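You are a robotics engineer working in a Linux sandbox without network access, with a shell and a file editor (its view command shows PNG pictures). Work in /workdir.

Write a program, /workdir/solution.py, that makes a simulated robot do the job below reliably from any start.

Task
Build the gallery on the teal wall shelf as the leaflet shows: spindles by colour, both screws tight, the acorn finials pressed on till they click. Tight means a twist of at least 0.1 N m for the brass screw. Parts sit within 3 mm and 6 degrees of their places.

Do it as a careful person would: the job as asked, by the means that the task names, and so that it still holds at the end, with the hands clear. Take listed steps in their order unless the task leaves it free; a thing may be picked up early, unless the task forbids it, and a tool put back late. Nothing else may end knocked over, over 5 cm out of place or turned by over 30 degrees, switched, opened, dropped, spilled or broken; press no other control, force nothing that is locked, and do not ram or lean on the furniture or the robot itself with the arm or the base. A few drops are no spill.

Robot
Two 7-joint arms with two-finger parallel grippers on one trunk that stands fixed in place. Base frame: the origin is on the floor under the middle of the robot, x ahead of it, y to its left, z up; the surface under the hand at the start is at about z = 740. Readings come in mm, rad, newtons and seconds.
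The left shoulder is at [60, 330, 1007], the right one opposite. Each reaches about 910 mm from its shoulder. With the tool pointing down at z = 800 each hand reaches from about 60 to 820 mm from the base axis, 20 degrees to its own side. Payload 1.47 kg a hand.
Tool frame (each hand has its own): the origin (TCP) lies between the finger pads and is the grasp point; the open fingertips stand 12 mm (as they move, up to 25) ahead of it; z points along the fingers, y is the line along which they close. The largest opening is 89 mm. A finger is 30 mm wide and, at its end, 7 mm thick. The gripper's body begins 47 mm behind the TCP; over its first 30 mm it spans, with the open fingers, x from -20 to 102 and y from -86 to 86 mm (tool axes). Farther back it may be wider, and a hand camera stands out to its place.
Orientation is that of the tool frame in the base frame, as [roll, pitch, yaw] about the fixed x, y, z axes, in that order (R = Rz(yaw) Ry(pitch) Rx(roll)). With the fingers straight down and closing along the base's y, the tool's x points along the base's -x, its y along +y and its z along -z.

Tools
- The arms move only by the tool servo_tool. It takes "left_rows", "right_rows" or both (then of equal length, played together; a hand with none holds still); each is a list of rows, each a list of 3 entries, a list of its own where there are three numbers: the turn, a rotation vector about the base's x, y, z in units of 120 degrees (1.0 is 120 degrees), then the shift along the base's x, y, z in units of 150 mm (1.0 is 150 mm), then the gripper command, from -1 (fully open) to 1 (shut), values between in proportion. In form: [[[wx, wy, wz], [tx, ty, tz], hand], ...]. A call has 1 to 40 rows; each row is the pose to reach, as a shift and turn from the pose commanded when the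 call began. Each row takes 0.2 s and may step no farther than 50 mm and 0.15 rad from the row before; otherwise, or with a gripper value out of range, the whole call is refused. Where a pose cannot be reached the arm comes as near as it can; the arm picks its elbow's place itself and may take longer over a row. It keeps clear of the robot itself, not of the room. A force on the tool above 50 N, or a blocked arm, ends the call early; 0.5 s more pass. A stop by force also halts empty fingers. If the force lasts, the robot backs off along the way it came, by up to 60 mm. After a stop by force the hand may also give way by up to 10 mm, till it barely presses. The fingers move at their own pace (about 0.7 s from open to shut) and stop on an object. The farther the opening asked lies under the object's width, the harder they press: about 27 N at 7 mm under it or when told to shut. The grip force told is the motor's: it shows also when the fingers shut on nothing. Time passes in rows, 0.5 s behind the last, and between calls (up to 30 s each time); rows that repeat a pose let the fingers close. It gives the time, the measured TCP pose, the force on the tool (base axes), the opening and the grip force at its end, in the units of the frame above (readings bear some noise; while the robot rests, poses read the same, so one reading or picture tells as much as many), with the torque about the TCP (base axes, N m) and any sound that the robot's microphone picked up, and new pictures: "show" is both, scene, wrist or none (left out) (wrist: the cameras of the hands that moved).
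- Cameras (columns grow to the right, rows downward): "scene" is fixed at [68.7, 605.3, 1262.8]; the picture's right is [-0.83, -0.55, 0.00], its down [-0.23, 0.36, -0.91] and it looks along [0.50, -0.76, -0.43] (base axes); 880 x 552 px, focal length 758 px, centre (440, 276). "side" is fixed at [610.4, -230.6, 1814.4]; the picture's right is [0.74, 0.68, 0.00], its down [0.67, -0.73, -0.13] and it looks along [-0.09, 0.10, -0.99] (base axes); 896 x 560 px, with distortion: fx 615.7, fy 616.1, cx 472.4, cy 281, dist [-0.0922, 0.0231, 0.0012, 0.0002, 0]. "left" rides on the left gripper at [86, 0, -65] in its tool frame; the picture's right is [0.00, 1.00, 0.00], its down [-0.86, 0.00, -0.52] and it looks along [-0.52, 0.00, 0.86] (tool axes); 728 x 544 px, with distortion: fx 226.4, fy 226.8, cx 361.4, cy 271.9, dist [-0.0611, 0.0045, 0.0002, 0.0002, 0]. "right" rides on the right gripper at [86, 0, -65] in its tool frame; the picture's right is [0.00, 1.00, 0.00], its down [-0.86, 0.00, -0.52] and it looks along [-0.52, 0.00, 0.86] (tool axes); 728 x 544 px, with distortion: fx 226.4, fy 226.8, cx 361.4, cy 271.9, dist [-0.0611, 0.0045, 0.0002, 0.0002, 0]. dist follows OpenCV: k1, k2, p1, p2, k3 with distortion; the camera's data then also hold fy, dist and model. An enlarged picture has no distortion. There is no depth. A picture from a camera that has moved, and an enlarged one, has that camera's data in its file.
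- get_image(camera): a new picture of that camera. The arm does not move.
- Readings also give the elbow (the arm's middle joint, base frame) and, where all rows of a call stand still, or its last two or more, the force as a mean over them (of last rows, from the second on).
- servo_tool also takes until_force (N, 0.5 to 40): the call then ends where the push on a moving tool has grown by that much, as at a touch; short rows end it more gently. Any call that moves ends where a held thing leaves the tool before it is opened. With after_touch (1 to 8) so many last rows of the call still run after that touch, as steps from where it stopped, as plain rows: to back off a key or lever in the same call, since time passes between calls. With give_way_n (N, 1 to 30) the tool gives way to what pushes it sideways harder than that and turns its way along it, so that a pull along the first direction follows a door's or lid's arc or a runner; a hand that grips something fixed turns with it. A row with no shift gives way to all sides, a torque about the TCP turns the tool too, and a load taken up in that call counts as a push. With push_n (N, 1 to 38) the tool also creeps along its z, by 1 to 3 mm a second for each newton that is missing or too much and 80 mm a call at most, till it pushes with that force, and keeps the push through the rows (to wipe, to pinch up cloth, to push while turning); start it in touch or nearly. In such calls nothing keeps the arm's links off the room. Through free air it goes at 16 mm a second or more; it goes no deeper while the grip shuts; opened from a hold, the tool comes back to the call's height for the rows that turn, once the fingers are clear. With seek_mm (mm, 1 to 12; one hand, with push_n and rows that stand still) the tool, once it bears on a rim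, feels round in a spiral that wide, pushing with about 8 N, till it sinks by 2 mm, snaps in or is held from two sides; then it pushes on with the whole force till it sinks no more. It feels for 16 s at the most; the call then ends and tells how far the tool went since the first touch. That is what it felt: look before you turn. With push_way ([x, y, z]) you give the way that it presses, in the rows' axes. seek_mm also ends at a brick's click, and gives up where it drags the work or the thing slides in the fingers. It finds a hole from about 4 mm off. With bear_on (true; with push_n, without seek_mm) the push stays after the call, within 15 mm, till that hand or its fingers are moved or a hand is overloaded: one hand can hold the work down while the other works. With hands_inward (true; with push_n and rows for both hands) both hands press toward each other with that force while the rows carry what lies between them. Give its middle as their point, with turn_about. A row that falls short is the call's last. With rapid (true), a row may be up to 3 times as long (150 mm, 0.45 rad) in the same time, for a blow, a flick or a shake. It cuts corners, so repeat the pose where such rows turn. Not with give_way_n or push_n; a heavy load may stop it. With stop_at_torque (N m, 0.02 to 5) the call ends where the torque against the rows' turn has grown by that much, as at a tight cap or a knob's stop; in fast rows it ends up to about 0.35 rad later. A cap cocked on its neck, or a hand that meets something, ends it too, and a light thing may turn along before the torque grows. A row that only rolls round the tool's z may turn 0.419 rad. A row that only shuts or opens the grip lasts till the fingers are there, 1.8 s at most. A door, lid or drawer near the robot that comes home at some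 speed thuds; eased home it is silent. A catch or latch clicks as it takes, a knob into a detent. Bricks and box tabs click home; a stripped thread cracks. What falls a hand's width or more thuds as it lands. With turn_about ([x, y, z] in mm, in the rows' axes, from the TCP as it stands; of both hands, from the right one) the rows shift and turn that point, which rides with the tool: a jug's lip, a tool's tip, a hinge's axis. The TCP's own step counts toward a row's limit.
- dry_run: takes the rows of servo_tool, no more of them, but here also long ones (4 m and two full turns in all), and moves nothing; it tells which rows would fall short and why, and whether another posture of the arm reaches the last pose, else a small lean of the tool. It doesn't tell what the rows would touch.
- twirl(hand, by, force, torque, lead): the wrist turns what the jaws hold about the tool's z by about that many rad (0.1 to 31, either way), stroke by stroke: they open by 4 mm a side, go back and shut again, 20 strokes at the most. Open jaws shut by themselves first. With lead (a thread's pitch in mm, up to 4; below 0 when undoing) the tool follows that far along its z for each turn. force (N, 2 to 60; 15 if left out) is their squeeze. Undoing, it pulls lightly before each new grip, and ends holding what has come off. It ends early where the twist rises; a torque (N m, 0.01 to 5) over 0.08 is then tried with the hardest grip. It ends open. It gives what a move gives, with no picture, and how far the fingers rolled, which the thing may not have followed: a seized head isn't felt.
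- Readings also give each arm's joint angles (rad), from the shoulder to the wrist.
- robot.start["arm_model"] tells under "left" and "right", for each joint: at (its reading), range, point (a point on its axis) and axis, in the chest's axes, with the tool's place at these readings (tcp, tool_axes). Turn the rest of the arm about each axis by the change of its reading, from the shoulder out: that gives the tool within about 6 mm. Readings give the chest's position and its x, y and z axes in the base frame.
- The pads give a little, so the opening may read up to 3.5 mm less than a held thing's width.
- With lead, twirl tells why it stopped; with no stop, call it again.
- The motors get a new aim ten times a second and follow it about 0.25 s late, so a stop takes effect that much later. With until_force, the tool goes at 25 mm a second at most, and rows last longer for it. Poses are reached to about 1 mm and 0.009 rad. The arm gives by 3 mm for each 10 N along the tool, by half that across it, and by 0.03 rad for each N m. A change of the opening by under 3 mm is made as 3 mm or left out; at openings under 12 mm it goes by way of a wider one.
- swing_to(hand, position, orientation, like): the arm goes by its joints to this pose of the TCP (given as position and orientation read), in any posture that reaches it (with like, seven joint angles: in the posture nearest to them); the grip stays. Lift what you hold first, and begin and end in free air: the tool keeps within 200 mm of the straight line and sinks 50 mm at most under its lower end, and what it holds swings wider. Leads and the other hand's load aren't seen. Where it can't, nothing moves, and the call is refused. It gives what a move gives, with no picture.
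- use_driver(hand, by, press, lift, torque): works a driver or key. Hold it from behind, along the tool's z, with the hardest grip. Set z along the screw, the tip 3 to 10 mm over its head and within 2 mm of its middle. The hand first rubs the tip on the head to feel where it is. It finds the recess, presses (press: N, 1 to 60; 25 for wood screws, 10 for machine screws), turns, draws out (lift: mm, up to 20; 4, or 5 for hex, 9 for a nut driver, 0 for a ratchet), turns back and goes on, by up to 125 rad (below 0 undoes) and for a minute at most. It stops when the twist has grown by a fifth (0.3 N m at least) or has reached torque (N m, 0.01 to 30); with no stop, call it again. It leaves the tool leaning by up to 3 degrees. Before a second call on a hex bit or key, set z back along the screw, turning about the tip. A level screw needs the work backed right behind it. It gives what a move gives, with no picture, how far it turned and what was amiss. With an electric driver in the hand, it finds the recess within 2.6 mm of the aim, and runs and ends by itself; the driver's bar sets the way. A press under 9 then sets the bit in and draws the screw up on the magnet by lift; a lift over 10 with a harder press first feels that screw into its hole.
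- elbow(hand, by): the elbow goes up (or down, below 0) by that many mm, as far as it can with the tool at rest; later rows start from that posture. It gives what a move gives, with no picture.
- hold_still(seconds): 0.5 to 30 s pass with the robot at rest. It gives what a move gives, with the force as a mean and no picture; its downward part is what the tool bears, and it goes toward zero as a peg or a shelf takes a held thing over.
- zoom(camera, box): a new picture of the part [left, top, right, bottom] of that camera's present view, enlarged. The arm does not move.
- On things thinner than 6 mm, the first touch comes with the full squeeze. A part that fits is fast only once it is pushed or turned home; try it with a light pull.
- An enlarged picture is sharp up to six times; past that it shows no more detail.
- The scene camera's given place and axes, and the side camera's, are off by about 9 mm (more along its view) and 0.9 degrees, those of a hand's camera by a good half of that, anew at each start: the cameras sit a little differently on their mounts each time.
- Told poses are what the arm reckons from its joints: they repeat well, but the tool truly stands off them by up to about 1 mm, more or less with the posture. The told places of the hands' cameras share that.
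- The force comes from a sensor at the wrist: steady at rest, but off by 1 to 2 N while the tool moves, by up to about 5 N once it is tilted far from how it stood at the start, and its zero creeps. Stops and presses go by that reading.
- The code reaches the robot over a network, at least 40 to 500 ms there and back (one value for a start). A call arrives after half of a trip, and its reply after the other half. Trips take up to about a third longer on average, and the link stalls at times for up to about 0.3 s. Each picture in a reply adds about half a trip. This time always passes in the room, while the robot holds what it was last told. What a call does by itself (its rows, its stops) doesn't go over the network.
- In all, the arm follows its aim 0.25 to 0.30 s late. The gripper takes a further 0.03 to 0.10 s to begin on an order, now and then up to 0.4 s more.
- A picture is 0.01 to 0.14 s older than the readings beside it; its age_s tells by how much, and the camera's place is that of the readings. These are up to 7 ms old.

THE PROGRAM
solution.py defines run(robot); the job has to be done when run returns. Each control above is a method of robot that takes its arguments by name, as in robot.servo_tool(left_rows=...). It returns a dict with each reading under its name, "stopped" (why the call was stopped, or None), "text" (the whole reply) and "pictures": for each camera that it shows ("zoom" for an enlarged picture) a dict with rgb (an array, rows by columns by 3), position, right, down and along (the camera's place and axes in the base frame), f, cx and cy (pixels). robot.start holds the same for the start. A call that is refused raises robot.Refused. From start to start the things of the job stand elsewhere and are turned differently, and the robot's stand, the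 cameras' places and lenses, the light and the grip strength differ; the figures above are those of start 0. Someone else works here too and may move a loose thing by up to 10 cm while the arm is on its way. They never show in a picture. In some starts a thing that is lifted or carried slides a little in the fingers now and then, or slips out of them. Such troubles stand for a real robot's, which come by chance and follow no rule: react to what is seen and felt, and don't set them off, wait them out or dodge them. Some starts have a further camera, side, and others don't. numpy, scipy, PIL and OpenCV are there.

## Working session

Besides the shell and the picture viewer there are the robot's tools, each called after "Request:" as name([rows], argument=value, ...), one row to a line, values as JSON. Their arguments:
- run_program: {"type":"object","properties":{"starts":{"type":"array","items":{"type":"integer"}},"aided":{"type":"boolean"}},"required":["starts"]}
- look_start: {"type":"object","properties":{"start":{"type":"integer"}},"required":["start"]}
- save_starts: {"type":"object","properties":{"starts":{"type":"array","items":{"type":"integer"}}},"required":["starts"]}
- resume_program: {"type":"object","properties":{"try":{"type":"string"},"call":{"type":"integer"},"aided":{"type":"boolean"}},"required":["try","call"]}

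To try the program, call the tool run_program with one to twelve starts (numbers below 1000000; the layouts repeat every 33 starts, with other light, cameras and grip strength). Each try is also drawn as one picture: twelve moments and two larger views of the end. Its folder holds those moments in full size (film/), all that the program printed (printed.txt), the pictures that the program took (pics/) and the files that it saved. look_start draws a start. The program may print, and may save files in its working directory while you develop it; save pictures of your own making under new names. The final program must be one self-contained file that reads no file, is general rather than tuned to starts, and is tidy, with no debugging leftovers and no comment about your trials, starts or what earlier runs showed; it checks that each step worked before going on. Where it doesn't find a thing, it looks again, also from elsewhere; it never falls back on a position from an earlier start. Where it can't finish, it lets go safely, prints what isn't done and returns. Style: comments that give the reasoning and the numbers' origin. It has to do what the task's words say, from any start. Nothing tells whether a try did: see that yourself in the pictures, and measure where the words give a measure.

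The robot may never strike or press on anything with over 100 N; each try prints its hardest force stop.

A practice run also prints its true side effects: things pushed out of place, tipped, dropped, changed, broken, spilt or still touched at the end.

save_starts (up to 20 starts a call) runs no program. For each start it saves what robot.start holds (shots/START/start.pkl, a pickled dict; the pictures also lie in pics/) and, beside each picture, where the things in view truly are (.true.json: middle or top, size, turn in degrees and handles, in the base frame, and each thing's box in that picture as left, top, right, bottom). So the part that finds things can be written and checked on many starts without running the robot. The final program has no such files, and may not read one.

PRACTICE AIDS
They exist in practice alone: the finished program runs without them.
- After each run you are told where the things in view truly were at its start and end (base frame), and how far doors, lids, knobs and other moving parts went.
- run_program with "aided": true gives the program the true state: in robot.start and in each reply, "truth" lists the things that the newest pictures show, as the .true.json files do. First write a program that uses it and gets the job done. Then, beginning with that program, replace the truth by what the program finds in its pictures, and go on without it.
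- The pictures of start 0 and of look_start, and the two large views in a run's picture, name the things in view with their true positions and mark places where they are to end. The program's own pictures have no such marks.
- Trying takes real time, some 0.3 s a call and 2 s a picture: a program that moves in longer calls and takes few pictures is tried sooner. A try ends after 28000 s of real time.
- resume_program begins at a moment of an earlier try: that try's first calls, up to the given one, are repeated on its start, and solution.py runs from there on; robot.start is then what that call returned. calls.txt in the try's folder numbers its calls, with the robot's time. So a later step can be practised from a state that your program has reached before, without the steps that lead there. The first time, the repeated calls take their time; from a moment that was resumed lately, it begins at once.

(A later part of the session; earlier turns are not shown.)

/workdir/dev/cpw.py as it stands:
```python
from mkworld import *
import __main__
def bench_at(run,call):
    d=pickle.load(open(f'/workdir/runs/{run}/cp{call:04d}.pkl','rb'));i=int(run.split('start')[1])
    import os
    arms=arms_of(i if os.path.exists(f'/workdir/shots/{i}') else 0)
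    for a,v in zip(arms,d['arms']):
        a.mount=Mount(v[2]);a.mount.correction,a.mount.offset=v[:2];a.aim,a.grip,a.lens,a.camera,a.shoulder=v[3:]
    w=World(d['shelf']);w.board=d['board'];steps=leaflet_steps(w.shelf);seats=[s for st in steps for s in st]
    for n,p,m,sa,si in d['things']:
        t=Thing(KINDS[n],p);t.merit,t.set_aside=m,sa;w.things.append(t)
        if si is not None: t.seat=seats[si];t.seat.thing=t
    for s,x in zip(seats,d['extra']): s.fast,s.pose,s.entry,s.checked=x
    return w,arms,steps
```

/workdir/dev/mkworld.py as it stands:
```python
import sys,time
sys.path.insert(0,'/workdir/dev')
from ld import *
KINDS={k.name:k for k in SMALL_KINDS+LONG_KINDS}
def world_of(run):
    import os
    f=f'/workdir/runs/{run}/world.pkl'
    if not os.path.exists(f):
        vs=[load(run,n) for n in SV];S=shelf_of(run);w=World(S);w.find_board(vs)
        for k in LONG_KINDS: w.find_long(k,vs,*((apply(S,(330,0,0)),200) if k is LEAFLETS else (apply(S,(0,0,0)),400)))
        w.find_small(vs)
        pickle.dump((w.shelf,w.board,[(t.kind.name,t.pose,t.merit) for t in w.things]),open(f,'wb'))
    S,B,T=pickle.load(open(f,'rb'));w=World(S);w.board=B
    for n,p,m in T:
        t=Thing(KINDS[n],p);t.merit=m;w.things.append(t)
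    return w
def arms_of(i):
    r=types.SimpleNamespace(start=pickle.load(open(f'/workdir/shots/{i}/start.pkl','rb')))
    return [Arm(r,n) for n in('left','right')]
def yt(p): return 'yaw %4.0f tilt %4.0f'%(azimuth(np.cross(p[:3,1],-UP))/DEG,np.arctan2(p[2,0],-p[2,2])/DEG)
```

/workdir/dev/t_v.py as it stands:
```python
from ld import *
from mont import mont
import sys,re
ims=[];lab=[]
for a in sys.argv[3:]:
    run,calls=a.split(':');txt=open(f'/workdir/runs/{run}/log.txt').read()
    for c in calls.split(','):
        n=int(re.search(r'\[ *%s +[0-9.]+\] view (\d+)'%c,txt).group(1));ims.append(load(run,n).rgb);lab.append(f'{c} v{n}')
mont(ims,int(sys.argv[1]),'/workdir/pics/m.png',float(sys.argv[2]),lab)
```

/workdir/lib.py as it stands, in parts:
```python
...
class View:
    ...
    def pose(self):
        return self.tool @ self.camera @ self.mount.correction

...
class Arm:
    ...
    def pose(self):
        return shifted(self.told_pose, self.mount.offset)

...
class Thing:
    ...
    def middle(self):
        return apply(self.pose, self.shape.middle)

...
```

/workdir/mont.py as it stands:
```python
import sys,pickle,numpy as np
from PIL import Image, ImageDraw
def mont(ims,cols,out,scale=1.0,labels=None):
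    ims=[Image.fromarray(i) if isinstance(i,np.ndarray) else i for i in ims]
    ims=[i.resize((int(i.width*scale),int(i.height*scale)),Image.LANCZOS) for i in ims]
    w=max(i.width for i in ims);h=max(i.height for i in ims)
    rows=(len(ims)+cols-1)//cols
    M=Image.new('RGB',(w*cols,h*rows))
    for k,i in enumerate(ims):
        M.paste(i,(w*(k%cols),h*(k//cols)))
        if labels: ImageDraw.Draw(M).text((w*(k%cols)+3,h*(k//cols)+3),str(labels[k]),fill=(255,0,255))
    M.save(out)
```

```bash
cd /workdir; grep -n "INSERTED\|SEATED\|TROUBLE\|peck\|\] seat\|inspect\|shelf" runs/027_start26/log.txt | cut -c1-170 | sed -n 1,150p
```

```text
59:[ 79  141.6] inspect post [531.18 438.88 792.07] [0. 0. 1.] [  1.   138.57   0.91] moved [-0.36 -0.01  0.04]
75:[ 92  159.6] seat [  1.   349.31] [ 0.24 -0.11 -0.02] [ 0.92  0.83 -1.08]
78:[ 94  163.2] peck 0 [-0.3  -0.19 12.37] [ 0.1  0.4 -0.5]
81:[ 96  166.6] peck 1 [ 0.1  -0.19 -0.33] [-3.5  0.7  7.1]
84:[ 98  167.7] INSERTED post [ 0.36 -0.22 -0.4 ] [-3.3  0.6  7.2] 0
88:[102  171.8] seat [  1.   180.35] [ 0.71  0.22 -0.22] [ 0.62  0.4  -1.79]
89:[102  171.8] SEATED? post 1.00 [ 0.48 -0.28  0.43] [0.05 0.21 0.29]
96:[108  182.6] inspect post [678.21 510.   783.07] [0. 0. 1.] [  1.   138.58   0.7 ] moved [-0.8  -0.27  0.05]
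116:[123  207.1] seat [  1.  372.4] [ 0.28  0.25 -0.06] [-0.98  0.24 -3.97]
119:[125  211.7] peck 0 [ 0.63 -0.29 -0.23] [-2.5  0.8  5.3]
122:[127  212.8] INSERTED post [ 0.27 -0.53 -0.32] [-2.3  0.8  5.2] 0
126:[131  216.9] seat [  1.   230.81] [ 0.3   0.38 -0.14] [-0.15  0.12 -3.51]
127:[131  216.9] SEATED? post 1.00 [-0.   -0.25  0.31] [ 0.01 -0.32  0.2 ]
133:[136  246.1] inspect ferrule [504.14 -62.91 747.59] [ 0. -0.  1.] [  1.   168.42   0.75] moved [ 0.1  -0.3   0.01]
147:[147  261.0] seat [  1.   110.51] [ 0.3  -0.17 -0.03] [ 0.29  0.09 -2.73]
150:[149  264.3] peck 0 [ 0.26 -0.19  1.06] [0.  0.2 0.6]
153:[151  265.3] INSERTED ferrule [0.21 0.05 1.28] [0.2 0.6 0.5] 0
157:[155  268.7] seat [ 1.   53.81] [ 0.29 -0.17 -0.1 ] [-0.09  0.02 -1.13]
158:[155  268.7] SEATED? ferrule 0.99 [ 0.32 -0.56 -0.1 ] [ 0.16  0.05 -0.  ]
164:[160  295.2] inspect ferrule [528.56  65.78 756.61] [-0.  0.  1.] [  1.   168.33   0.71] moved [ 0.21 -0.09  0.02]
178:[171  309.1] seat [  0.98 129.76] [ 0.49 -0.02  0.05] [ 0.07  0.17 -2.67]
181:[173  312.4] peck 0 [ 0.21  0.44 -0.05] [0.1 0.1 0.4]
184:[175  313.5] INSERTED ferrule [ 0.4   0.27 -0.05] [0.2 0.3 0.1] 0
188:[179  316.9] seat [  1.   100.82] [0.23 0.03 0.08] [-0.32  0.18 -1.99]
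189:[179  316.9] SEATED? ferrule 1.00 [0.16 0.33 0.16] [-0.09  0.03  0.01]
197:[186  344.7] inspect ferrule [ 522.42 -224.78  756.59] [ 0. -0.  1.] [  1.   168.49   0.85] moved [0.36 0.16 0.01]
213:[199  365.2] seat [  1.   232.17] [ 0.15  0.09 -0.34] [ 0.44  0.44 -1.41]
216:[201  368.5] peck 0 [-0.43  0.69  2.33] [ 0.6 -0.1  0.4]
219:[203  371.1] peck 1 [-0.53 -0.61  2.13] [ 0.2 -0.2  0.6]
222:[205  373.7] peck 2 [-0.43 -0.21  1.63] [ 0.6 -0.5  0. ]
225:[207  376.2] peck 3 [ 0.77 -0.11  0.83] [0.8 0.  0.9]
228:[209  377.2] INSERTED ferrule [-0.04  0.06  1.  ] [ 1.3 -0.3  0.3] 0
232:[213  380.6] seat [  1.   115.27] [ 0.21 -0.02 -0.29] [ 0.38 -0.04 -1.6 ]
233:[213  380.6] SEATED? ferrule 0.98 [-0.17 -0.06 -0.07] [ 0.03 -0.01 -0.1 ]
240:[219  401.4] inspect ferrule [ 562.52 -301.9   756.61] [0. 0. 1.] [  1.   168.44   0.86] moved [0.32 0.03 0.02]
256:[232  420.9] seat [  0.96 192.63] [ 0.15 -0.05 -0.12] [ 0.53 -0.03 -1.77]
259:[234  424.7] peck 0 [ 0.91  0.58 -0.24] [0.8 0.4 0.7]
262:[236  425.8] INSERTED ferrule [ 0.01  0.27 -0.36] [0.8 0.1 0.5] 0
266:[240  429.3] seat [ 1.   94.47] [ 0.31 -0.1  -0.18] [-0.03  0.06 -2.53]
267:[240  429.3] SEATED? ferrule 1.00 [-0.03  0.02 -0.2 ] [ 0.02  0.06 -0.01]
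275:[247  448.4] inspect ferrule [859.81 -77.43 752.21] [ 0.5  -0.    0.87] [  1.   180.01   0.97] moved [ 0.41 -0.5  -0.22]
291:[260  471.8] seat [  1.   108.44] [-0.05  0.71 -0.2 ] [ 0.72 -0.15 -3.1 ]
294:[262  475.0] peck 0 [-0.71 -0.1   2.74] [ 2.6 -1.4  0.2]
297:[264  477.3] peck 1 [-0.61  0.5   2.74] [ 2.1 -1.4 -0.1]
300:[266  480.0] peck 2 [ 0.39 -0.7  -0.36] [ 2.  -1.3  0.2]
303:[268  481.1] INSERTED ferrule [ 0.22 -0.55 -0.13] [ 2.1 -1.2 -0.1] 0
307:[272  484.4] seat [ 1.   69.27] [-0.2   0.76  0.01] [-0.01  0.01 -2.58]
308:[272  484.4] SEATED? ferrule 1.00 [ 0.48 -0.54 -0.32] [0.58 0.33 0.  ]
317:[280  501.9] inspect blue spindle [615.39 367.24 796.33] [ 0. -0.  1.] [  1.   127.91   0.92] moved [-0.04  0.38  0.05]
333:[293  524.0] seat [  0.86 285.73] [ 0.59 -0.94  0.6 ] [ 2.53 -0.44 -1.21]
336:[295  529.5] peck 0 [-0.19  0.43 -1.31] [-1.   2.9  5.7]
339:[297  530.6] INSERTED blue spindle [-0.25  0.53 -1.22] [-0.9  2.9  5.5] 0
343:[301  535.0] seat [  0.9  155.53] [ 0.68 -1.21  0.7 ] [ 2.86  0.26 -0.86]
344:[301  535.0] SEATED? blue spindle 0.99 [ 0.09  0.5  -0.66] [-0.03  0.05 -0.13]
351:[307  547.1] inspect orange spindle [614.94 311.75 796.32] [0. 0. 1.] [  1.   184.23   0.78] moved [-0.46 -0.27  0.04]
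367:[320  566.3] seat [  0.87 247.07] [0.42 0.34 0.23] [ 0.04  0.42 -3.14]
370:[322  571.8] peck 0 [-0.18 -0.22 -0.7 ] [-1.1  1.1  7.1]
373:[324  572.9] INSERTED orange spindle [-0.37 -0.19 -0.74] [-0.9  1.   6.8] 0
377:[328  577.2] seat [  0.88 138.93] [ 0.23 -0.18 -0.09] [ 0.22 -0.39 -3.72]
378:[328  577.2] SEATED? orange spindle 1.00 [-0.23 -0.22  0.07] [ 0.02  0.01 -0.17]
385:[334  589.6] inspect yellow spindle [615.52 421.53 796.34] [-0.  0.  1.] [  1.   169.58   0.64] moved [ 0.06 -0.91  0.04]
401:[347  608.3] seat [  0.86 259.71] [-0.16  0.01 -0.05] [ 0.31 -0.39 -3.61]
404:[349  614.0] peck 0 [ 0.16 -0.25 -0.59] [-0.2  1.2  7.2]
407:[351  615.0] INSERTED yellow spindle [-0.03  0.06 -0.55] [-0.2  0.9  7. ] 0
411:[355  619.5] seat [  0.83 143.06] [ 0.13 -0.54 -0.11] [-0.09 -0.58 -5.03]
412:[355  619.5] SEATED? yellow spindle 0.99 [-0.31  0.06 -0.1 ] [ 0.07  0.02 -0.24]
419:[361  630.5] inspect blue spindle [685.39 341.81 796.32] [ 0. -0.  1.] [  1.   129.14   0.92] moved [0.21 0.06 0.04]
435:[374  651.4] seat [  0.74 251.14] [ 0.45 -0.61  0.16] [1.68 0.43 0.76]
438:[376  657.2] peck 0 [-0.25  0.23 -0.62] [-3.1  1.2  6.3]
441:[378  658.3] INSERTED blue spindle [-0.1   0.12 -0.44] [-3.   0.9  5.9] 0
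445:[382  662.9] seat [  0.47 123.96] [ 0.62 -0.74  0.17] [0.72 1.29 2.81]
446:[382  662.9] SEATED? blue spindle 0.99 [-0.29  0.24 -0.39] [ 0.01 -0.12  0.07]
453:[388  673.8] inspect orange spindle [685.62 396.79 796.34] [-0.  0.  1.] [  1.   175.35   0.87] moved [ 0.26 -0.18  0.04]
469:[401  693.7] seat [  0.84 203.56] [ 0.02  0.08 -0.15] [-0.08 -0.81 -4.22]
472:[403  699.3] peck 0 [ 0.05 -0.18 -0.24] [-0.9 -0.1  5.8]
475:[405  700.3] INSERTED orange spindle [ 0.12 -0.22 -0.14] [-0.8 -0.1  5.5] 0
479:[409  704.8] seat [  0.87 128.17] [ 0.22 -0.12 -0.06] [-0.13 -0.33 -3.43]
480:[409  704.8] SEATED? orange spindle 0.98 [-0.06  0.03 -0.26] [-0.08 -0.05  0.11]
486:[414  710.8] seat [  0.98 200.95] [-0.28 -0.24  0.04] [ 0.56 -0.25 -3.85]
487:[414  710.8] SEATED? blue spindle 0.99 [ 0.28 -0.11 -0.26] [-0.48 -0.6  -0.09]
489:[416  712.3] seat [  0.97 155.44] [ 0.1  -0.24 -0.3 ] [ 0.61  0.15 -2.82]
490:[416  712.3] SEATED? orange spindle 1.00 [-0.18  0.16 -0.11] [-0.27 -0.52 -0.09]
492:[418  713.8] seat [  0.82 126.35] [ 0.11 -0.95 -0.06] [ 1.2   0.2  -3.09]
493:[418  713.8] SEATED? yellow spindle 1.00 [-0.25  0.43 -0.34] [-0.1  -0.54 -0.14]
495:[420  715.5] seat [  0.89 131.18] [ 0.39 -0.54 -0.19] [ 1.36  0.24 -3.03]
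496:[420  715.5] SEATED? orange spindle 0.99 [-0.24  0.05 -0.24] [ 0.08 -0.56 -0.19]
498:[422  717.0] seat [  0.98 101.03] [ 0.26 -1.41  0.15] [ 1.76 -0.75 -2.2 ]
499:[422  717.0] SEATED? blue spindle 1.00 [ 0.27  0.48 -0.59] [ 0.08 -0.15  0.01]
503:[425  721.1] inspect rail [608.99  31.96 757.6 ] [0. 0. 1.] [  0.99 598.98   0.73] moved [-0.28 -0.35  0.02]
517:[436  735.8] seat [  0.98 334.67] [ 0.32 -0.52 -0.1 ] [ 0.67 -0.38 -3.75]
521:[439  741.2] peck 0 [ 0.19 -0.76 -0.56] [-1.5 -0.1  5.9]
524:[441  742.3] INSERTED rail [ 0.34 -0.94 -1.2 ] [-1.3 -0.2  5.8] 0
528:[445  746.2] seat [0. 0.] [0. 0. 0.] [0. 0. 0.]
534:[451  752.5] seat [  0.92 372.79] [ 0.85 -0.18  0.15] [ 0.6   0.98 -5.01]
535:[451  752.5] SEATED? rail 1.00 [ 0.1  -0.53 -0.4 ] [-0.19 -0.25 -0.49]
539:[454  758.3] shelf 0.8622311241432352 [ 0.39 -0.29  0.  ] [ 0.   0.  -0.5]
547:[462  779.9] inspect screw [ 720.21 -197.62  763.06] [-0. -0.  1.] [ 1.   78.41  0.54] moved [-0.4   0.26 -0.02]
562:[474  794.9] seat [  1.   237.73] [-0.43 -1.12 -0.14] [  1.54  -1.3  -10.24]
565:[476  799.7] peck 0 [ 0.34  0.69 -0.33] [-0.1  0.5  5.8]
568:[478  800.8] INSERTED screw [ 0.88  0.88 -0.73] [-0.1  0.6  5.6] 0
572:[482  804.6] seat [  1. 149.] [-0.25 -0.84 -0.16] [  1.46  -1.94 -10.34]
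573:[482  804.6] SEATED? screw 0.97 [ 0.31  0.65 -0.81] [ 0.48 -1.02 -0.03]
581:[489  817.1] inspect screw [ 765.11 -185.54  753.92] [-0.87  0.49  0.12] [ 1.   96.54  0.6 ] moved [ 0.42 -0.28 -0.02]
604:[510  864.6] inspect screw [559.33  -2.15 753.93] [ 0.01 -0.99  0.12] [ 0.99 96.79  0.86] moved [-0.29  0.28  1.03]
621:[523  883.5] seat [ 1.   54.47] [ 2.25 -1.33  0.06] [2.06 2.45 0.13]
624:[525  889.0] peck 0 [1.08 0.13 2.5 ] [-4.1 -1.4 -2.1]
630:[529  892.2] seat [ 0.09 52.93] [6.09 4.08 0.04] [1.99 0.64 0.87]
636:[533  906.2] peck 0 [ 0.57 -0.78  0.07] [ 0.1 -0.3  0.5]
639:[535  908.2] TROUBLE the place of a screw is not seen 
643:[538  911.4] shelf 0.7147965925566998 [-1.34 -0.51  0.  ] [0.   0.   0.27]
648:[543  922.3] inspect screw [559.76  -2.6  753.93] [-0.   -0.99  0.12] [ 0.99 97.88  0.84] moved [-0.11  0.44  0.09]
664:[556  939.2] seat [ 0.43 98.44] [0.16 1.92 0.05] [-0.17 -0.11  8.61]
668:[559  949.3] peck 0 [ 0.45 -0.37 -0.31] [ 0.  -0.2  0.7]
671:[561  951.3] TROUBLE the place of a screw is not seen 
675:[564  954.5] shelf 0.720864419933139 [-1.19 -0.37  0.  ] [0.  0.  0.3]
682:[571  974.5] inspect screw [560.67  -3.34 753.93] [-0.01 -0.99  0.12] [ 1.   97.73  0.77] moved [ 0.11 -0.29  0.5 ]
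698:[584  993.3] seat [ 0.53 83.18] [ 2.37 -0.27  0.01] [-0.25 -0.08  1.82]
701:[586  998.2] peck 0 [ 0.23 -0.16 -4.06] [ 2.3 -0.9  2.2]
704:[588  999.3] INSERTED screw [ 0.22 -0.15 -4.17] [ 2.2 -0.9  2.1] 0
708:[592 1002.9] seat [ 0.11 80.6 ] [-0.54 -0.29 -0.04] [ 0.09 -0.54 -1.32]
715:[599 1016.6] seat [  0.13 178.34] [ 1.48 -1.37  0.09] [-2.23 -0.19  0.33]
718:[602 1020.7] TROUBLE the screw is not in its seat 
722:[605 1025.2] shelf 0.4332155527756061 [ 50.56 -44.31   0.  ] [-0.   -0.    9.97]
723:[605 1025.2] TROUBLE the shelf is not seen 
729:[610 1032.9] TROUBLE the screw is not where it was 
760:[640 1073.9] TROUBLE the screw is not where it was 
794:[672 1122.2] TROUBLE no screw is found that can be gripped 
802:[679 1132.4] TROUBLE no screw is found that can be gripped 
834:[711 1189.0] TROUBLE the screw is not where it was 
871:[746 1240.1] TROUBLE no screw is found that can be gripped 
```

```bash
cd /workdir; sed -n 604,640p runs/027_start26/log.txt | cut -c1-200; cd dev; python3 t_v.py 3 0.6 027_start26:523,529,538,556 027_start21:105,113
```

```text
[510  864.6] inspect screw [559.33  -2.15 753.93] [ 0.01 -0.99  0.12] [ 0.99 96.79  0.86] moved [-0.29  0.28  1.03]
[510  864.6] plan left Hold 1.9 [559.53 -23.55 775.46] yaw -89 tilt 0 22.8 -> [708.13 207.22 838.08] yaw 30 tilt 83
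[511  866.2]    l servo_tool 1  p [541.9  54.7 876.2] yaw -76 tilt 20 w 22.8 0.0 F [ 0.4 -1.2 -0.6] T [0.16 0.07 0.  ] q [ 0.79  0.27 -0.35  2.06  0.58  0.67 -1.3 ]  
[512  867.6]    l servo_tool 4  p [560.3 -22.4 801.2] yaw -90 tilt 0 w 22.8 0.0 F [0.6 0.2 0.3] T [-0.01  0.08  0.  ] q [ 0.93  0.7  -0.39  1.59  0.32  0.91 -1.15]  
[514  868.7] view 117 left f 1334
[514  868.7] approach [559.43  -2.23 753.8 ] [ 0.   -0.99  0.12] 0.9975717807194507 0.2537381044366118
[515  870.6]    l servo_tool 4 {'until_force': 4} p [559.5 -23.9 775. ] yaw -90 tilt 0 w 22.4 0.0 F [ 0.  -0.4  0.1] T [0.06 0.03 0.01] q [ 0.91  0.75 -0.37  1.59  0.33  0.86 -1.15]  
[516  871.9]    l servo_tool 1  p [559.4 -24.2 775.3] yaw -90 tilt 0 w 10.4 27.7 F [-0.1 -0.4  0.3] T [0.06 0.01 0.01] q [ 0.92  0.75 -0.37  1.59  0.33  0.86 -1.15]  
[516  871.9] picked [-35.45  -0.18  23.06] [ 0.99  0.   -0.12] [-0.1 -0.4  0.3]
[517  873.2]    l servo_tool 4  p [559.6 -23.6 815.2] yaw -90 tilt 0 w 10.4 28.2 F [ 0.2 -0.4 -0.1] T [0.07 0.05 0.  ] q [ 0.92  0.68 -0.38  1.58  0.3   0.93 -1.13]  
[518  875.7]    l servo_tool 3  p [558.8 -23.8 895.2] yaw -90 tilt 0 w 10.4 4.3 F [ 0.3 -0.3 -0.2] T [0.06 0.06 0.01] q [ 0.95  0.58 -0.43  1.51  0.26  1.11 -1.1 ]  
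[518  875.7]   REFUSED swing_to swing_to was refused: it found no way there; nothing moved
[519  878.8]    l swing_to   p [625.7 179.5 881. ] yaw -9 tilt 14 w 10.4 27.4 F [-2.8  0.4 -0.6] T [ 0.01 -0.3  -0.32] q [ 0.8   0.56 -0.31  1.74 -0.83  1.09  0.74]  
[520  881.7]    l swing_to   p [691.3 197.9 908.8] yaw 30 tilt 83 w 10.4 27.8 F [-4.9 -1.1 -2.8] T [ 0.23 -0.43 -0.24] q [ 0.67  0.55 -0.2   1.97 -1.92  1.07  2.59]  
[521  882.5]    l servo_tool 1  p [691.4 198.  909. ] yaw 30 tilt 83 w 10.4 28.2 F [-5.  -1.2 -2.6] T [ 0.22 -0.41 -0.23] q [ 0.67  0.54 -0.2   1.97 -1.92  1.07  2.59]  
[523  883.5] view 118 left f 761
[523  883.5] held 0.93 [ 1.46  0.11 -0.12] [0.02 4.1  0.09]
[523  883.5] seat [ 1.   54.47] [ 2.25 -1.33  0.06] [2.06 2.45 0.13]
[524  885.5]    l servo_tool 3  p [695.3 197.1 895. ] yaw 30 tilt 79 w 10.4 27.9 F [-4.8 -1.  -2.6] T [ 0.22 -0.45 -0.23] q [ 0.64  0.56 -0.19  1.95 -1.88  1.    2.56]  
[525  889.0]    l servo_tool 13 {'until_force': 8} p [696.7 197.6 878.4] yaw 30 tilt 79 w 10.4 27.8 F [-4.1 -1.4 -2.1] T [ 0.22 -0.48 -0.17] q [ 0.64  0.6  -0.19  1.93 -1.89  1.02  2.59] stopped in ro
[525  889.0] peck 0 [1.08 0.13 2.5 ] [-4.1 -1.4 -2.1]
[526  890.4]    l servo_tool 4  p [695.3 197.4 909.5] yaw 30 tilt 79 w 10.4 28.2 F [-4.7 -1.4 -3.3] T [ 0.23 -0.46 -0.21] q [ 0.63  0.52 -0.19  1.96 -1.88  0.99  2.52]  
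[527  891.2]    l servo_tool 1  p [694.5 197.6 909.1] yaw 30 tilt 79 w 10.4 28.2 F [-4.6 -1.2 -3.4] T [ 0.24 -0.46 -0.22] q [ 0.63  0.52 -0.19  1.96 -1.88  0.99  2.53]  
[529  892.2] view 119 left f 751
[529  892.2] held 0.78 [-1.41  0.04  0.34] [ 0.01 -2.83  0.08]
[529  892.2] held 0.78 [-1.41  0.04  0.34] [ 0.01 -2.83  0.08]
[529  892.2] seat [ 0.09 52.93] [6.09 4.08 0.04] [1.99 0.64 0.87]
[530  895.1]    l servo_tool 2  p [694.1 198.  938.8] yaw 30 tilt 79 w 10.4 27.1 F [-4.4 -1.3 -3.6] T [ 0.32 -0.45 -0.18] q [ 0.63  0.45 -0.19  1.97 -1.86  0.98  2.46]  
[530  895.1]   REFUSED swing_to swing_to was refused: it found no way there; nothing moved
[531  898.3]    l swing_to   p [631.5 141.9 852. ] yaw -17 tilt 15 w 10.4 28.0 F [-2.6  0.1 -1. ] T [ 0.07 -0.33 -0.22] q [ 0.64  0.55 -0.11  1.77 -0.93  0.95  0.76]  
[532  901.0]    l swing_to   p [559.8 -24.7 815.1] yaw -89 tilt -1 w 10.4 27.9 F [ 0.1 -0.1  0.2] T [0.02 0.03 0.01] q [ 0.63  0.65 -0.01  1.57 -0.01  0.93 -0.94]  
[533  906.2]    l servo_tool 22 {'until_force': 3} p [560.2 -25.4 775.1] yaw -89 tilt -1 w 10.4 27.9 F [ 0.1 -0.3  0.5] T [0.03 0.01 0.01] q [ 0.63  0.72 -0.01  1.58 -0.01  0.85 -0.93] stopped in row 
[533  906.2] peck 0 [ 0.57 -0.78  0.07] [ 0.1 -0.3  0.5]
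[534  907.2]    l servo_tool 1  p [560.1 -24.4 775.1] yaw -89 tilt -1 w 18.4 0.0 F [-0.1 -0.3  0.1] T [0.03 0.   0.01] q [ 0.63  0.72 -0.01  1.59 -0.01  0.85 -0.93]  
[535  908.2]    l servo_tool 2  p [559.4 -24.3 800.4] yaw -89 tilt -1 w 18.4 0.0 F [-0.1 -0.1 -0.5] T [0.03 0.02 0.  ] q [ 0.63  0.67 -0.01  1.58 -0.01  0.9  -0.93]  
[535  908.2] TROUBLE the place of a screw is not seen 
[535  908.2] CHECKPOINT 535 14 cpu 223
```

View /workdir/pics/m.png

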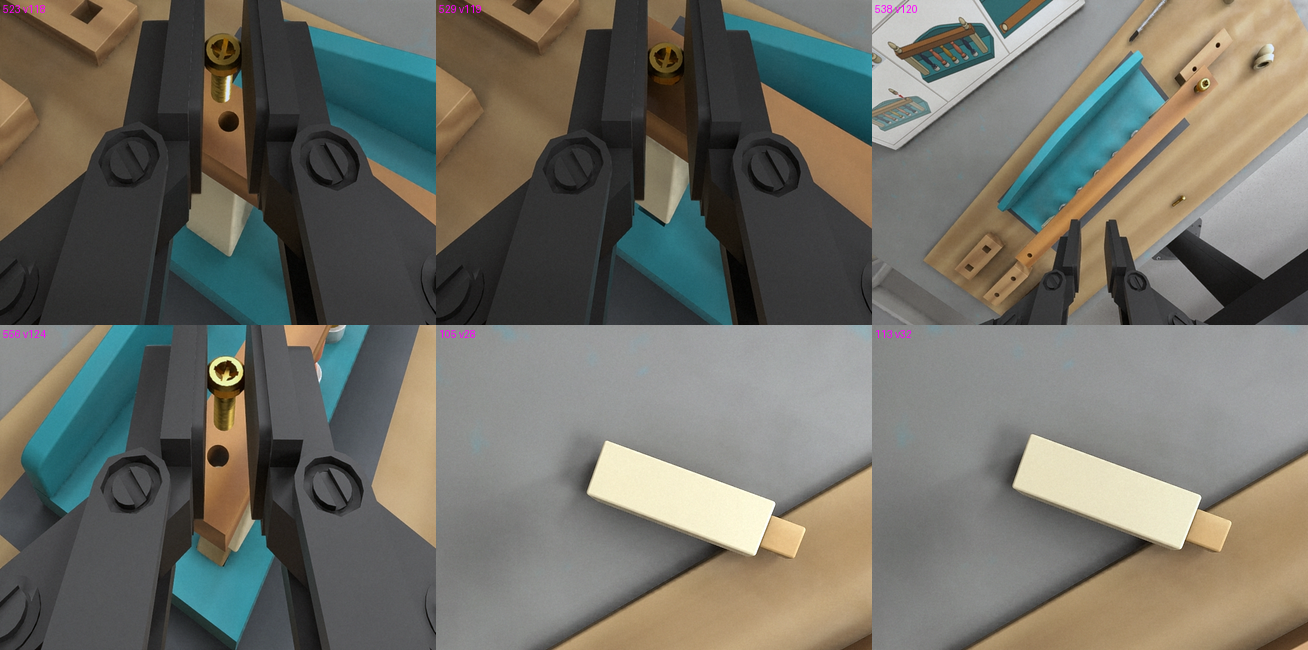

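```bash
cd /workdir; sed -n 87,96p runs/027_start27/log.txt | cut -c1-200; cd dev; python3 t_v.py 2 0.9 027_start27:105 027_start24:533,535; python3 - <<'E'
from cpw import *
w,arms,steps=bench_at('027_start27',100)
print(w.shelf[:3,3],w.board[:3,3])
for t in w.things: print(t.kind.name,t.middle.round(1),t.pose[:3,2].round(2),round(t.merit,1))
E
cd ..; for r in runs/02[2-7]_*; do echo -n "$(basename $r):$(grep -c 'gallery is built' $r/printed.txt) "; done
```

```text
[100  209.7] CHECKPOINT 100 1 cpu 51
[101  212.6]    l servo_tool 1  p [708.1 107.3 901.2] yaw 0 tilt 0 w 30.0 0.1 F [ 0.4  0.1 -0.2] T [-0.02  0.05  0.  ] q [ 0.32  0.86  0.02  0.96 -0.02  1.32  0.34]  
[102  214.4]    l servo_tool 5  p [849.6 111.  902.5] yaw -15 tilt 31 w 30.0 0.0 F [-0.1 -0.1  0.3] T [-0.03 -0.02 -0.02] q [ 0.25  1.03  0.05  0.87 -0.07  0.7   0.05]  
[103  216.3]    l servo_tool 2  p [849.7 110.  852.3] yaw -15 tilt 31 w 30.0 0.0 F [-0.1  0.1 -0.4] T [-0.04 -0.04 -0.02] q [ 0.25  1.09  0.04  0.91 -0.08  0.6   0.06]  
[105  217.6] view 27 left f 427
[105  217.6] TROUBLE no post is found that can be gripped 
[105  217.6] CHECKPOINT 105 1 cpu 55
[106  222.8]    l servo_tool 1  p [849.7 110.1 853. ] yaw -15 tilt 32 w 30.0 0.0 F [-0.4  0.1 -0.1] T [-0.04 -0.05 -0.03] q [ 0.25  1.08  0.05  0.94 -0.08  0.58  0.05]  
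[108  224.1] view 28 left f 431
[108  224.1] TROUBLE no post is found that can be gripped 
[708.03 -27.88 769.56] [684.81 -28.   740.56]
rail [595.  -27.8 757.3] [-0. -0.  1.] 6.1
screwdriver [ 823.3 -312.   762.2] [-0.01 -1.    0.08] 3.9
leaflet [ 960.6 -117.2  869.1] [0.5  0.01 0.87] 6.3
ferrule [ 647.8 -114.8  756.6] [-0.  0.  1.] 5.4
blue spindle [614.8 267.  796.3] [-0.  0.  1.] 6.3
ferrule [ 583.4 -458.4  747.6] [0. 0. 1.] 4.0
finial [ 624.1 -455.3  750.5] [ 0.32  0.94 -0.09] 5.7
orange spindle [684.7 296.6 796.3] [-0.  0.  1.] 6.6
screw [ 715.  -344.5  753.9] [-0.47  0.87  0.12] 4.0
orange spindle [615.  211.9 796.3] [-0. -0.  1.] 6.4
ferrule [ 561.8 -207.6  756.6] [-0.  0.  1.] 5.6
ferrule [ 500.9 -177.8  747.6] [0. 0. 1.] 5.2
blue spindle [685.1 242.  796.3] [ 0. -0.  1.] 6.6
ferrule [ 757.4 -241.5  756.6] [ 0. -0.  1.] 6.0
finial [ 703.  -453.   750.5] [ 0.9  -0.44 -0.09] 4.6
screw [ 654.9 -246.   753.9] [-0.99 -0.01  0.12] 4.8
yellow spindle [614.7 321.6 796.3] [-0.  0.  1.] 5.1
post [890.1 100.2 751.4] [-0.98 -0.2  -0.  ] 0.9
post [708.1 107.1 797.1] [0. 0. 1.] 5.4
022_start14:0 023_start0:0 023_start10:0 023_start11:0 023_start13:0 023_start2:0 023_start3:0 023_start4:0 023_start5:0 023_start6:0 023_start7:0 023_start8:0 023_start9:0 024_start0:1 024_start1:0 024_start10:0 024_start11:1 024_start12:1 024_start14:1 024_start15:1 024_start16:1 024_start17:1 024_start18:0 024_start19:1 024_start7:0 025_start34:0 025_start35:0 025_start36:0 025_start38:0 025_start39:0 025_start43:0 025_start45:0 025_start47:0 025_start49:0 025_start51:0 026_start34:1 026_start35:1 026_start36:1 026_start37:1 026_start38:1 026_start39:1 026_start40:1 026_start41:1 026_start42:0 026_start43:1 026_start46:1 026_start51:1 027_start20:1 027_start21:0 027_start22:1 027_start23:1 027_start24:0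 027_start25:1 027_start26:0 027_start27:0 027_start28:1 027_start29:1 027_start30:1 027_start31:1 
```

View /workdir/pics/m.png

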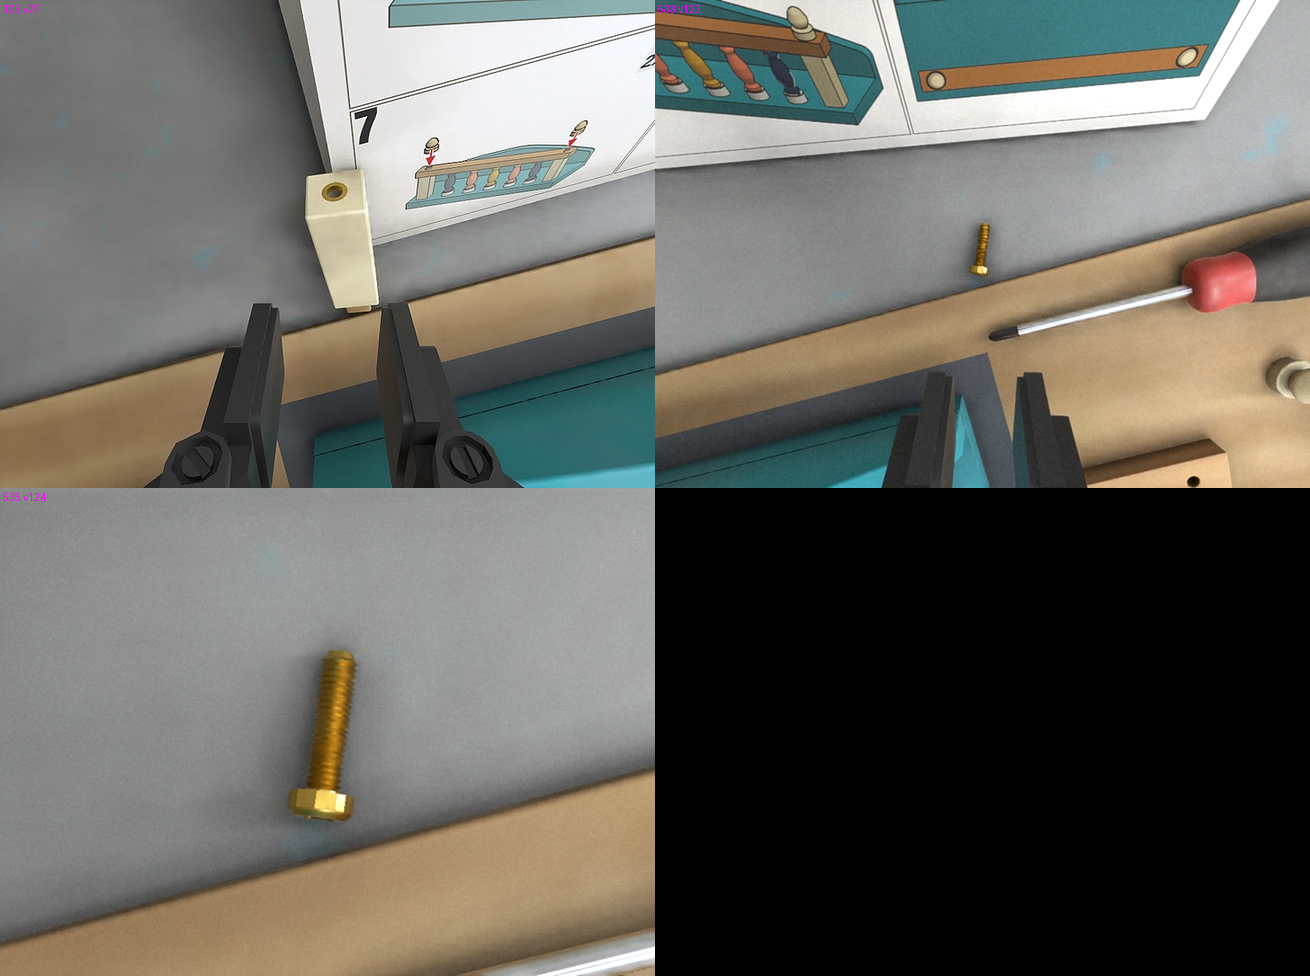

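Request:
look_start(start=32)

```text
t: 0.0
left_position: [442.3, 139.5, 1032.1]
left_orientation: [3.142, 0.0, -3.138]
left_wrist_force: [0.0, 0.0, 0.0]
left_ft_torque: [0.0, 0.0, 0.0]
left_gripper_width: 88.9
left_grasp_force: 0.0
left_joint angles: [0.705, -0.178, -0.222, 2.04, -0.04, 1.276, -2.641]
left_elbow: [65.9, 340.1, 1304.0]
right_position: [385.4, -256.1, 1107.5]
right_orientation: [-3.14, 0.0, 3.14]
right_wrist_force: [0.0, 0.0, 0.0]
right_ft_torque: [0.0, 0.0, 0.0]
right_gripper_width: 88.9
right_grasp_force: 0.0
right_joint angles: [1.312, -0.724, -0.7, 2.063, -0.445, 1.663, -2.435]
right_elbow: [51.0, -497.1, 1252.9]
chest position: [-0.2, -0.1, 1007.0]
chest axes: [[1.0, 0.0004, 0.0], [-0.0004, 1.0, 0.0], [0.0, 0.0, 1.0]]
pictures: runs/028_start32/pics/000_scene.png, runs/028_start32/pics/000_right.png, runs/028_start32/pics/000_left.png, runs/028_start32/pics/000_side.png
```

View /workdir/runs/028_start32/pics/000_side.png

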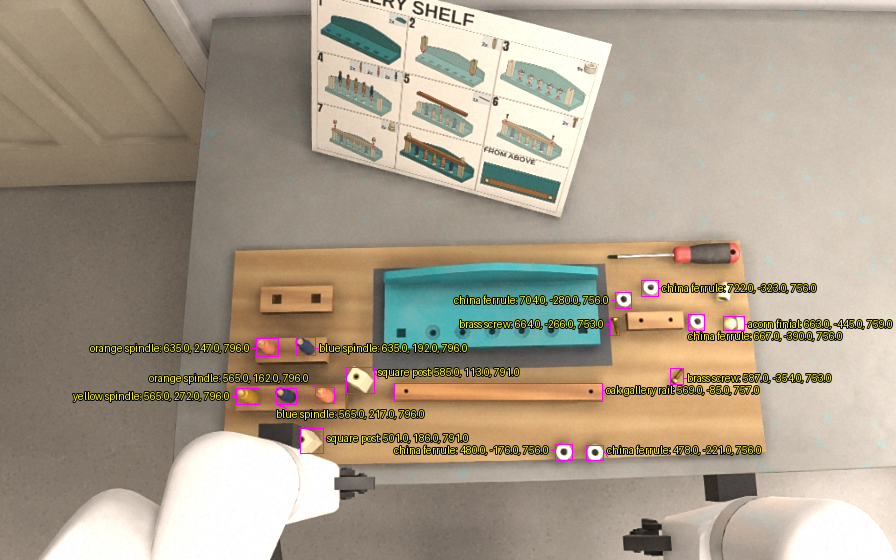

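```bash
cd /workdir; ls shots | tr '\n' ' '; echo; ls runs/028_start32 runs/028_start32/pics; cat dev/mkworld.py; cat dev/ld.py
```

```text
0 1 10 11 12 13 14 15 16 17 18 19 2 3 4 5 6 7 8 9 
runs/028_start32:
pics

runs/028_start32/pics:
000_left.json
000_left.png
000_right.json
000_right.png
000_scene.json
000_scene.png
000_side.json
000_side.png
import sys,time
sys.path.insert(0,'/workdir/dev')
from ld import *
KINDS={k.name:k for k in SMALL_KINDS+LONG_KINDS}
def world_of(run):
    import os
    f=f'/workdir/runs/{run}/world.pkl'
    if not os.path.exists(f):
        vs=[load(run,n) for n in SV];S=shelf_of(run);w=World(S);w.find_board(vs)
        for k in LONG_KINDS: w.find_long(k,vs,*((apply(S,(330,0,0)),200) if k is LEAFLETS else (apply(S,(0,0,0)),400)))
        w.find_small(vs)
        pickle.dump((w.shelf,w.board,[(t.kind.name,t.pose,t.merit) for t in w.things]),open(f,'wb'))
    S,B,T=pickle.load(open(f,'rb'));w=World(S);w.board=B
    for n,p,m in T:
        t=Thing(KINDS[n],p);t.merit=m;w.things.append(t)
    return w
def arms_of(i):
    r=types.SimpleNamespace(start=pickle.load(open(f'/workdir/shots/{i}/start.pkl','rb')))
    return [Arm(r,n) for n in('left','right')]
def yt(p): return 'yaw %4.0f tilt %4.0f'%(azimuth(np.cross(p[:3,1],-UP))/DEG,np.arctan2(p[2,0],-p[2,2])/DEG)
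import pickle,glob,types,cv2,numpy as np
import lib
from lib import *
np.set_printoptions(precision=2,suppress=True,linewidth=200)
@functools.lru_cache(None)
def gains_of(i,name): return white_balance(pickle.load(open(f'/workdir/shots/{i}/start.pkl','rb'))['pictures'][name]['rgb'])
def load(run,n):
    d=pickle.load(open(f'/workdir/runs/{run}/v{n:03d}.pkl','rb'))
    m=Mount(d['gains'] if 'gains' in d else gains_of(int(run.split('start')[1]),d['name']));m.correction,m.offset=d['correction'],d['offset']
    arm=types.SimpleNamespace(mount=m,told_pose=d['tool'],opening=d['opening'],camera=d['camera'] if 'camera' in d else inverse(d['tool'])@camera_pose(d['pic']))
    v=View(dict(d['pic'],rgb=cv2.imdecode(d['jpg'],1)),arm);v.truth=d['truth'];v.name=d['name'];v.n=n
    return v
def draw(v,items,im=None):
    im=v.rgb.copy() if im is None else im
    for it in items:
        shape,pose=it[:2];col=it[2] if len(it)>2 else (255,0,0)
        P,T,_=v.outline(shape,pose)
        for a,b in zip(v.project(P-T*.3),v.project(P+T*.3)): cv2.line(im,tuple((a*16).astype(int).tolist()),tuple((b*16).astype(int).tolist()),col,1,cv2.LINE_AA,4)
    return im
def shelf_of(run): return pickle.load(open(f'/workdir/runs/{run}/shelf.pkl','rb'))
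SV=[7,8,9,10,17,18,19,20]
def mosaic(views,shelf,z,xr=(-260,300),yr=(-540,540),step=0.6):
    X,Y=np.meshgrid(np.arange(xr[1],xr[0],-step),np.arange(yr[1],yr[0],-step),indexing='ij')
    G=apply(shelf,np.stack([X,Y,0*X+z],-1));best=np.full(X.shape,1e9);out=np.zeros(X.shape+(3,),np.uint8)
    for v in views:
        d=np.linalg.norm((G-v.eye)[...,:2],axis=-1);px=v.project(G);d[~v.shows(G)|(px[...,1]>470)]+=1e9
        m=d<best;out[m]=sample(v.rgb,px)[m];best=np.minimum(best,d)
    return out
def gridded(im,xr,yr,step,every=50):
    im=im.copy()
    for x in range(-1000,1000,every):
        r=int((xr[1]-x)/step)
        if 0<=r<im.shape[0]: im[r,::3]=(255,0,255);cv2.putText(im,str(x),(2,r-2),0,.4,(255,0,255))
        c=int((yr[1]-x)/step)
        if 0<=c<im.shape[1]: im[::3,c]=(255,0,255);cv2.putText(im,str(x),(c+2,12),0,.4,(255,0,255))
    return im
```

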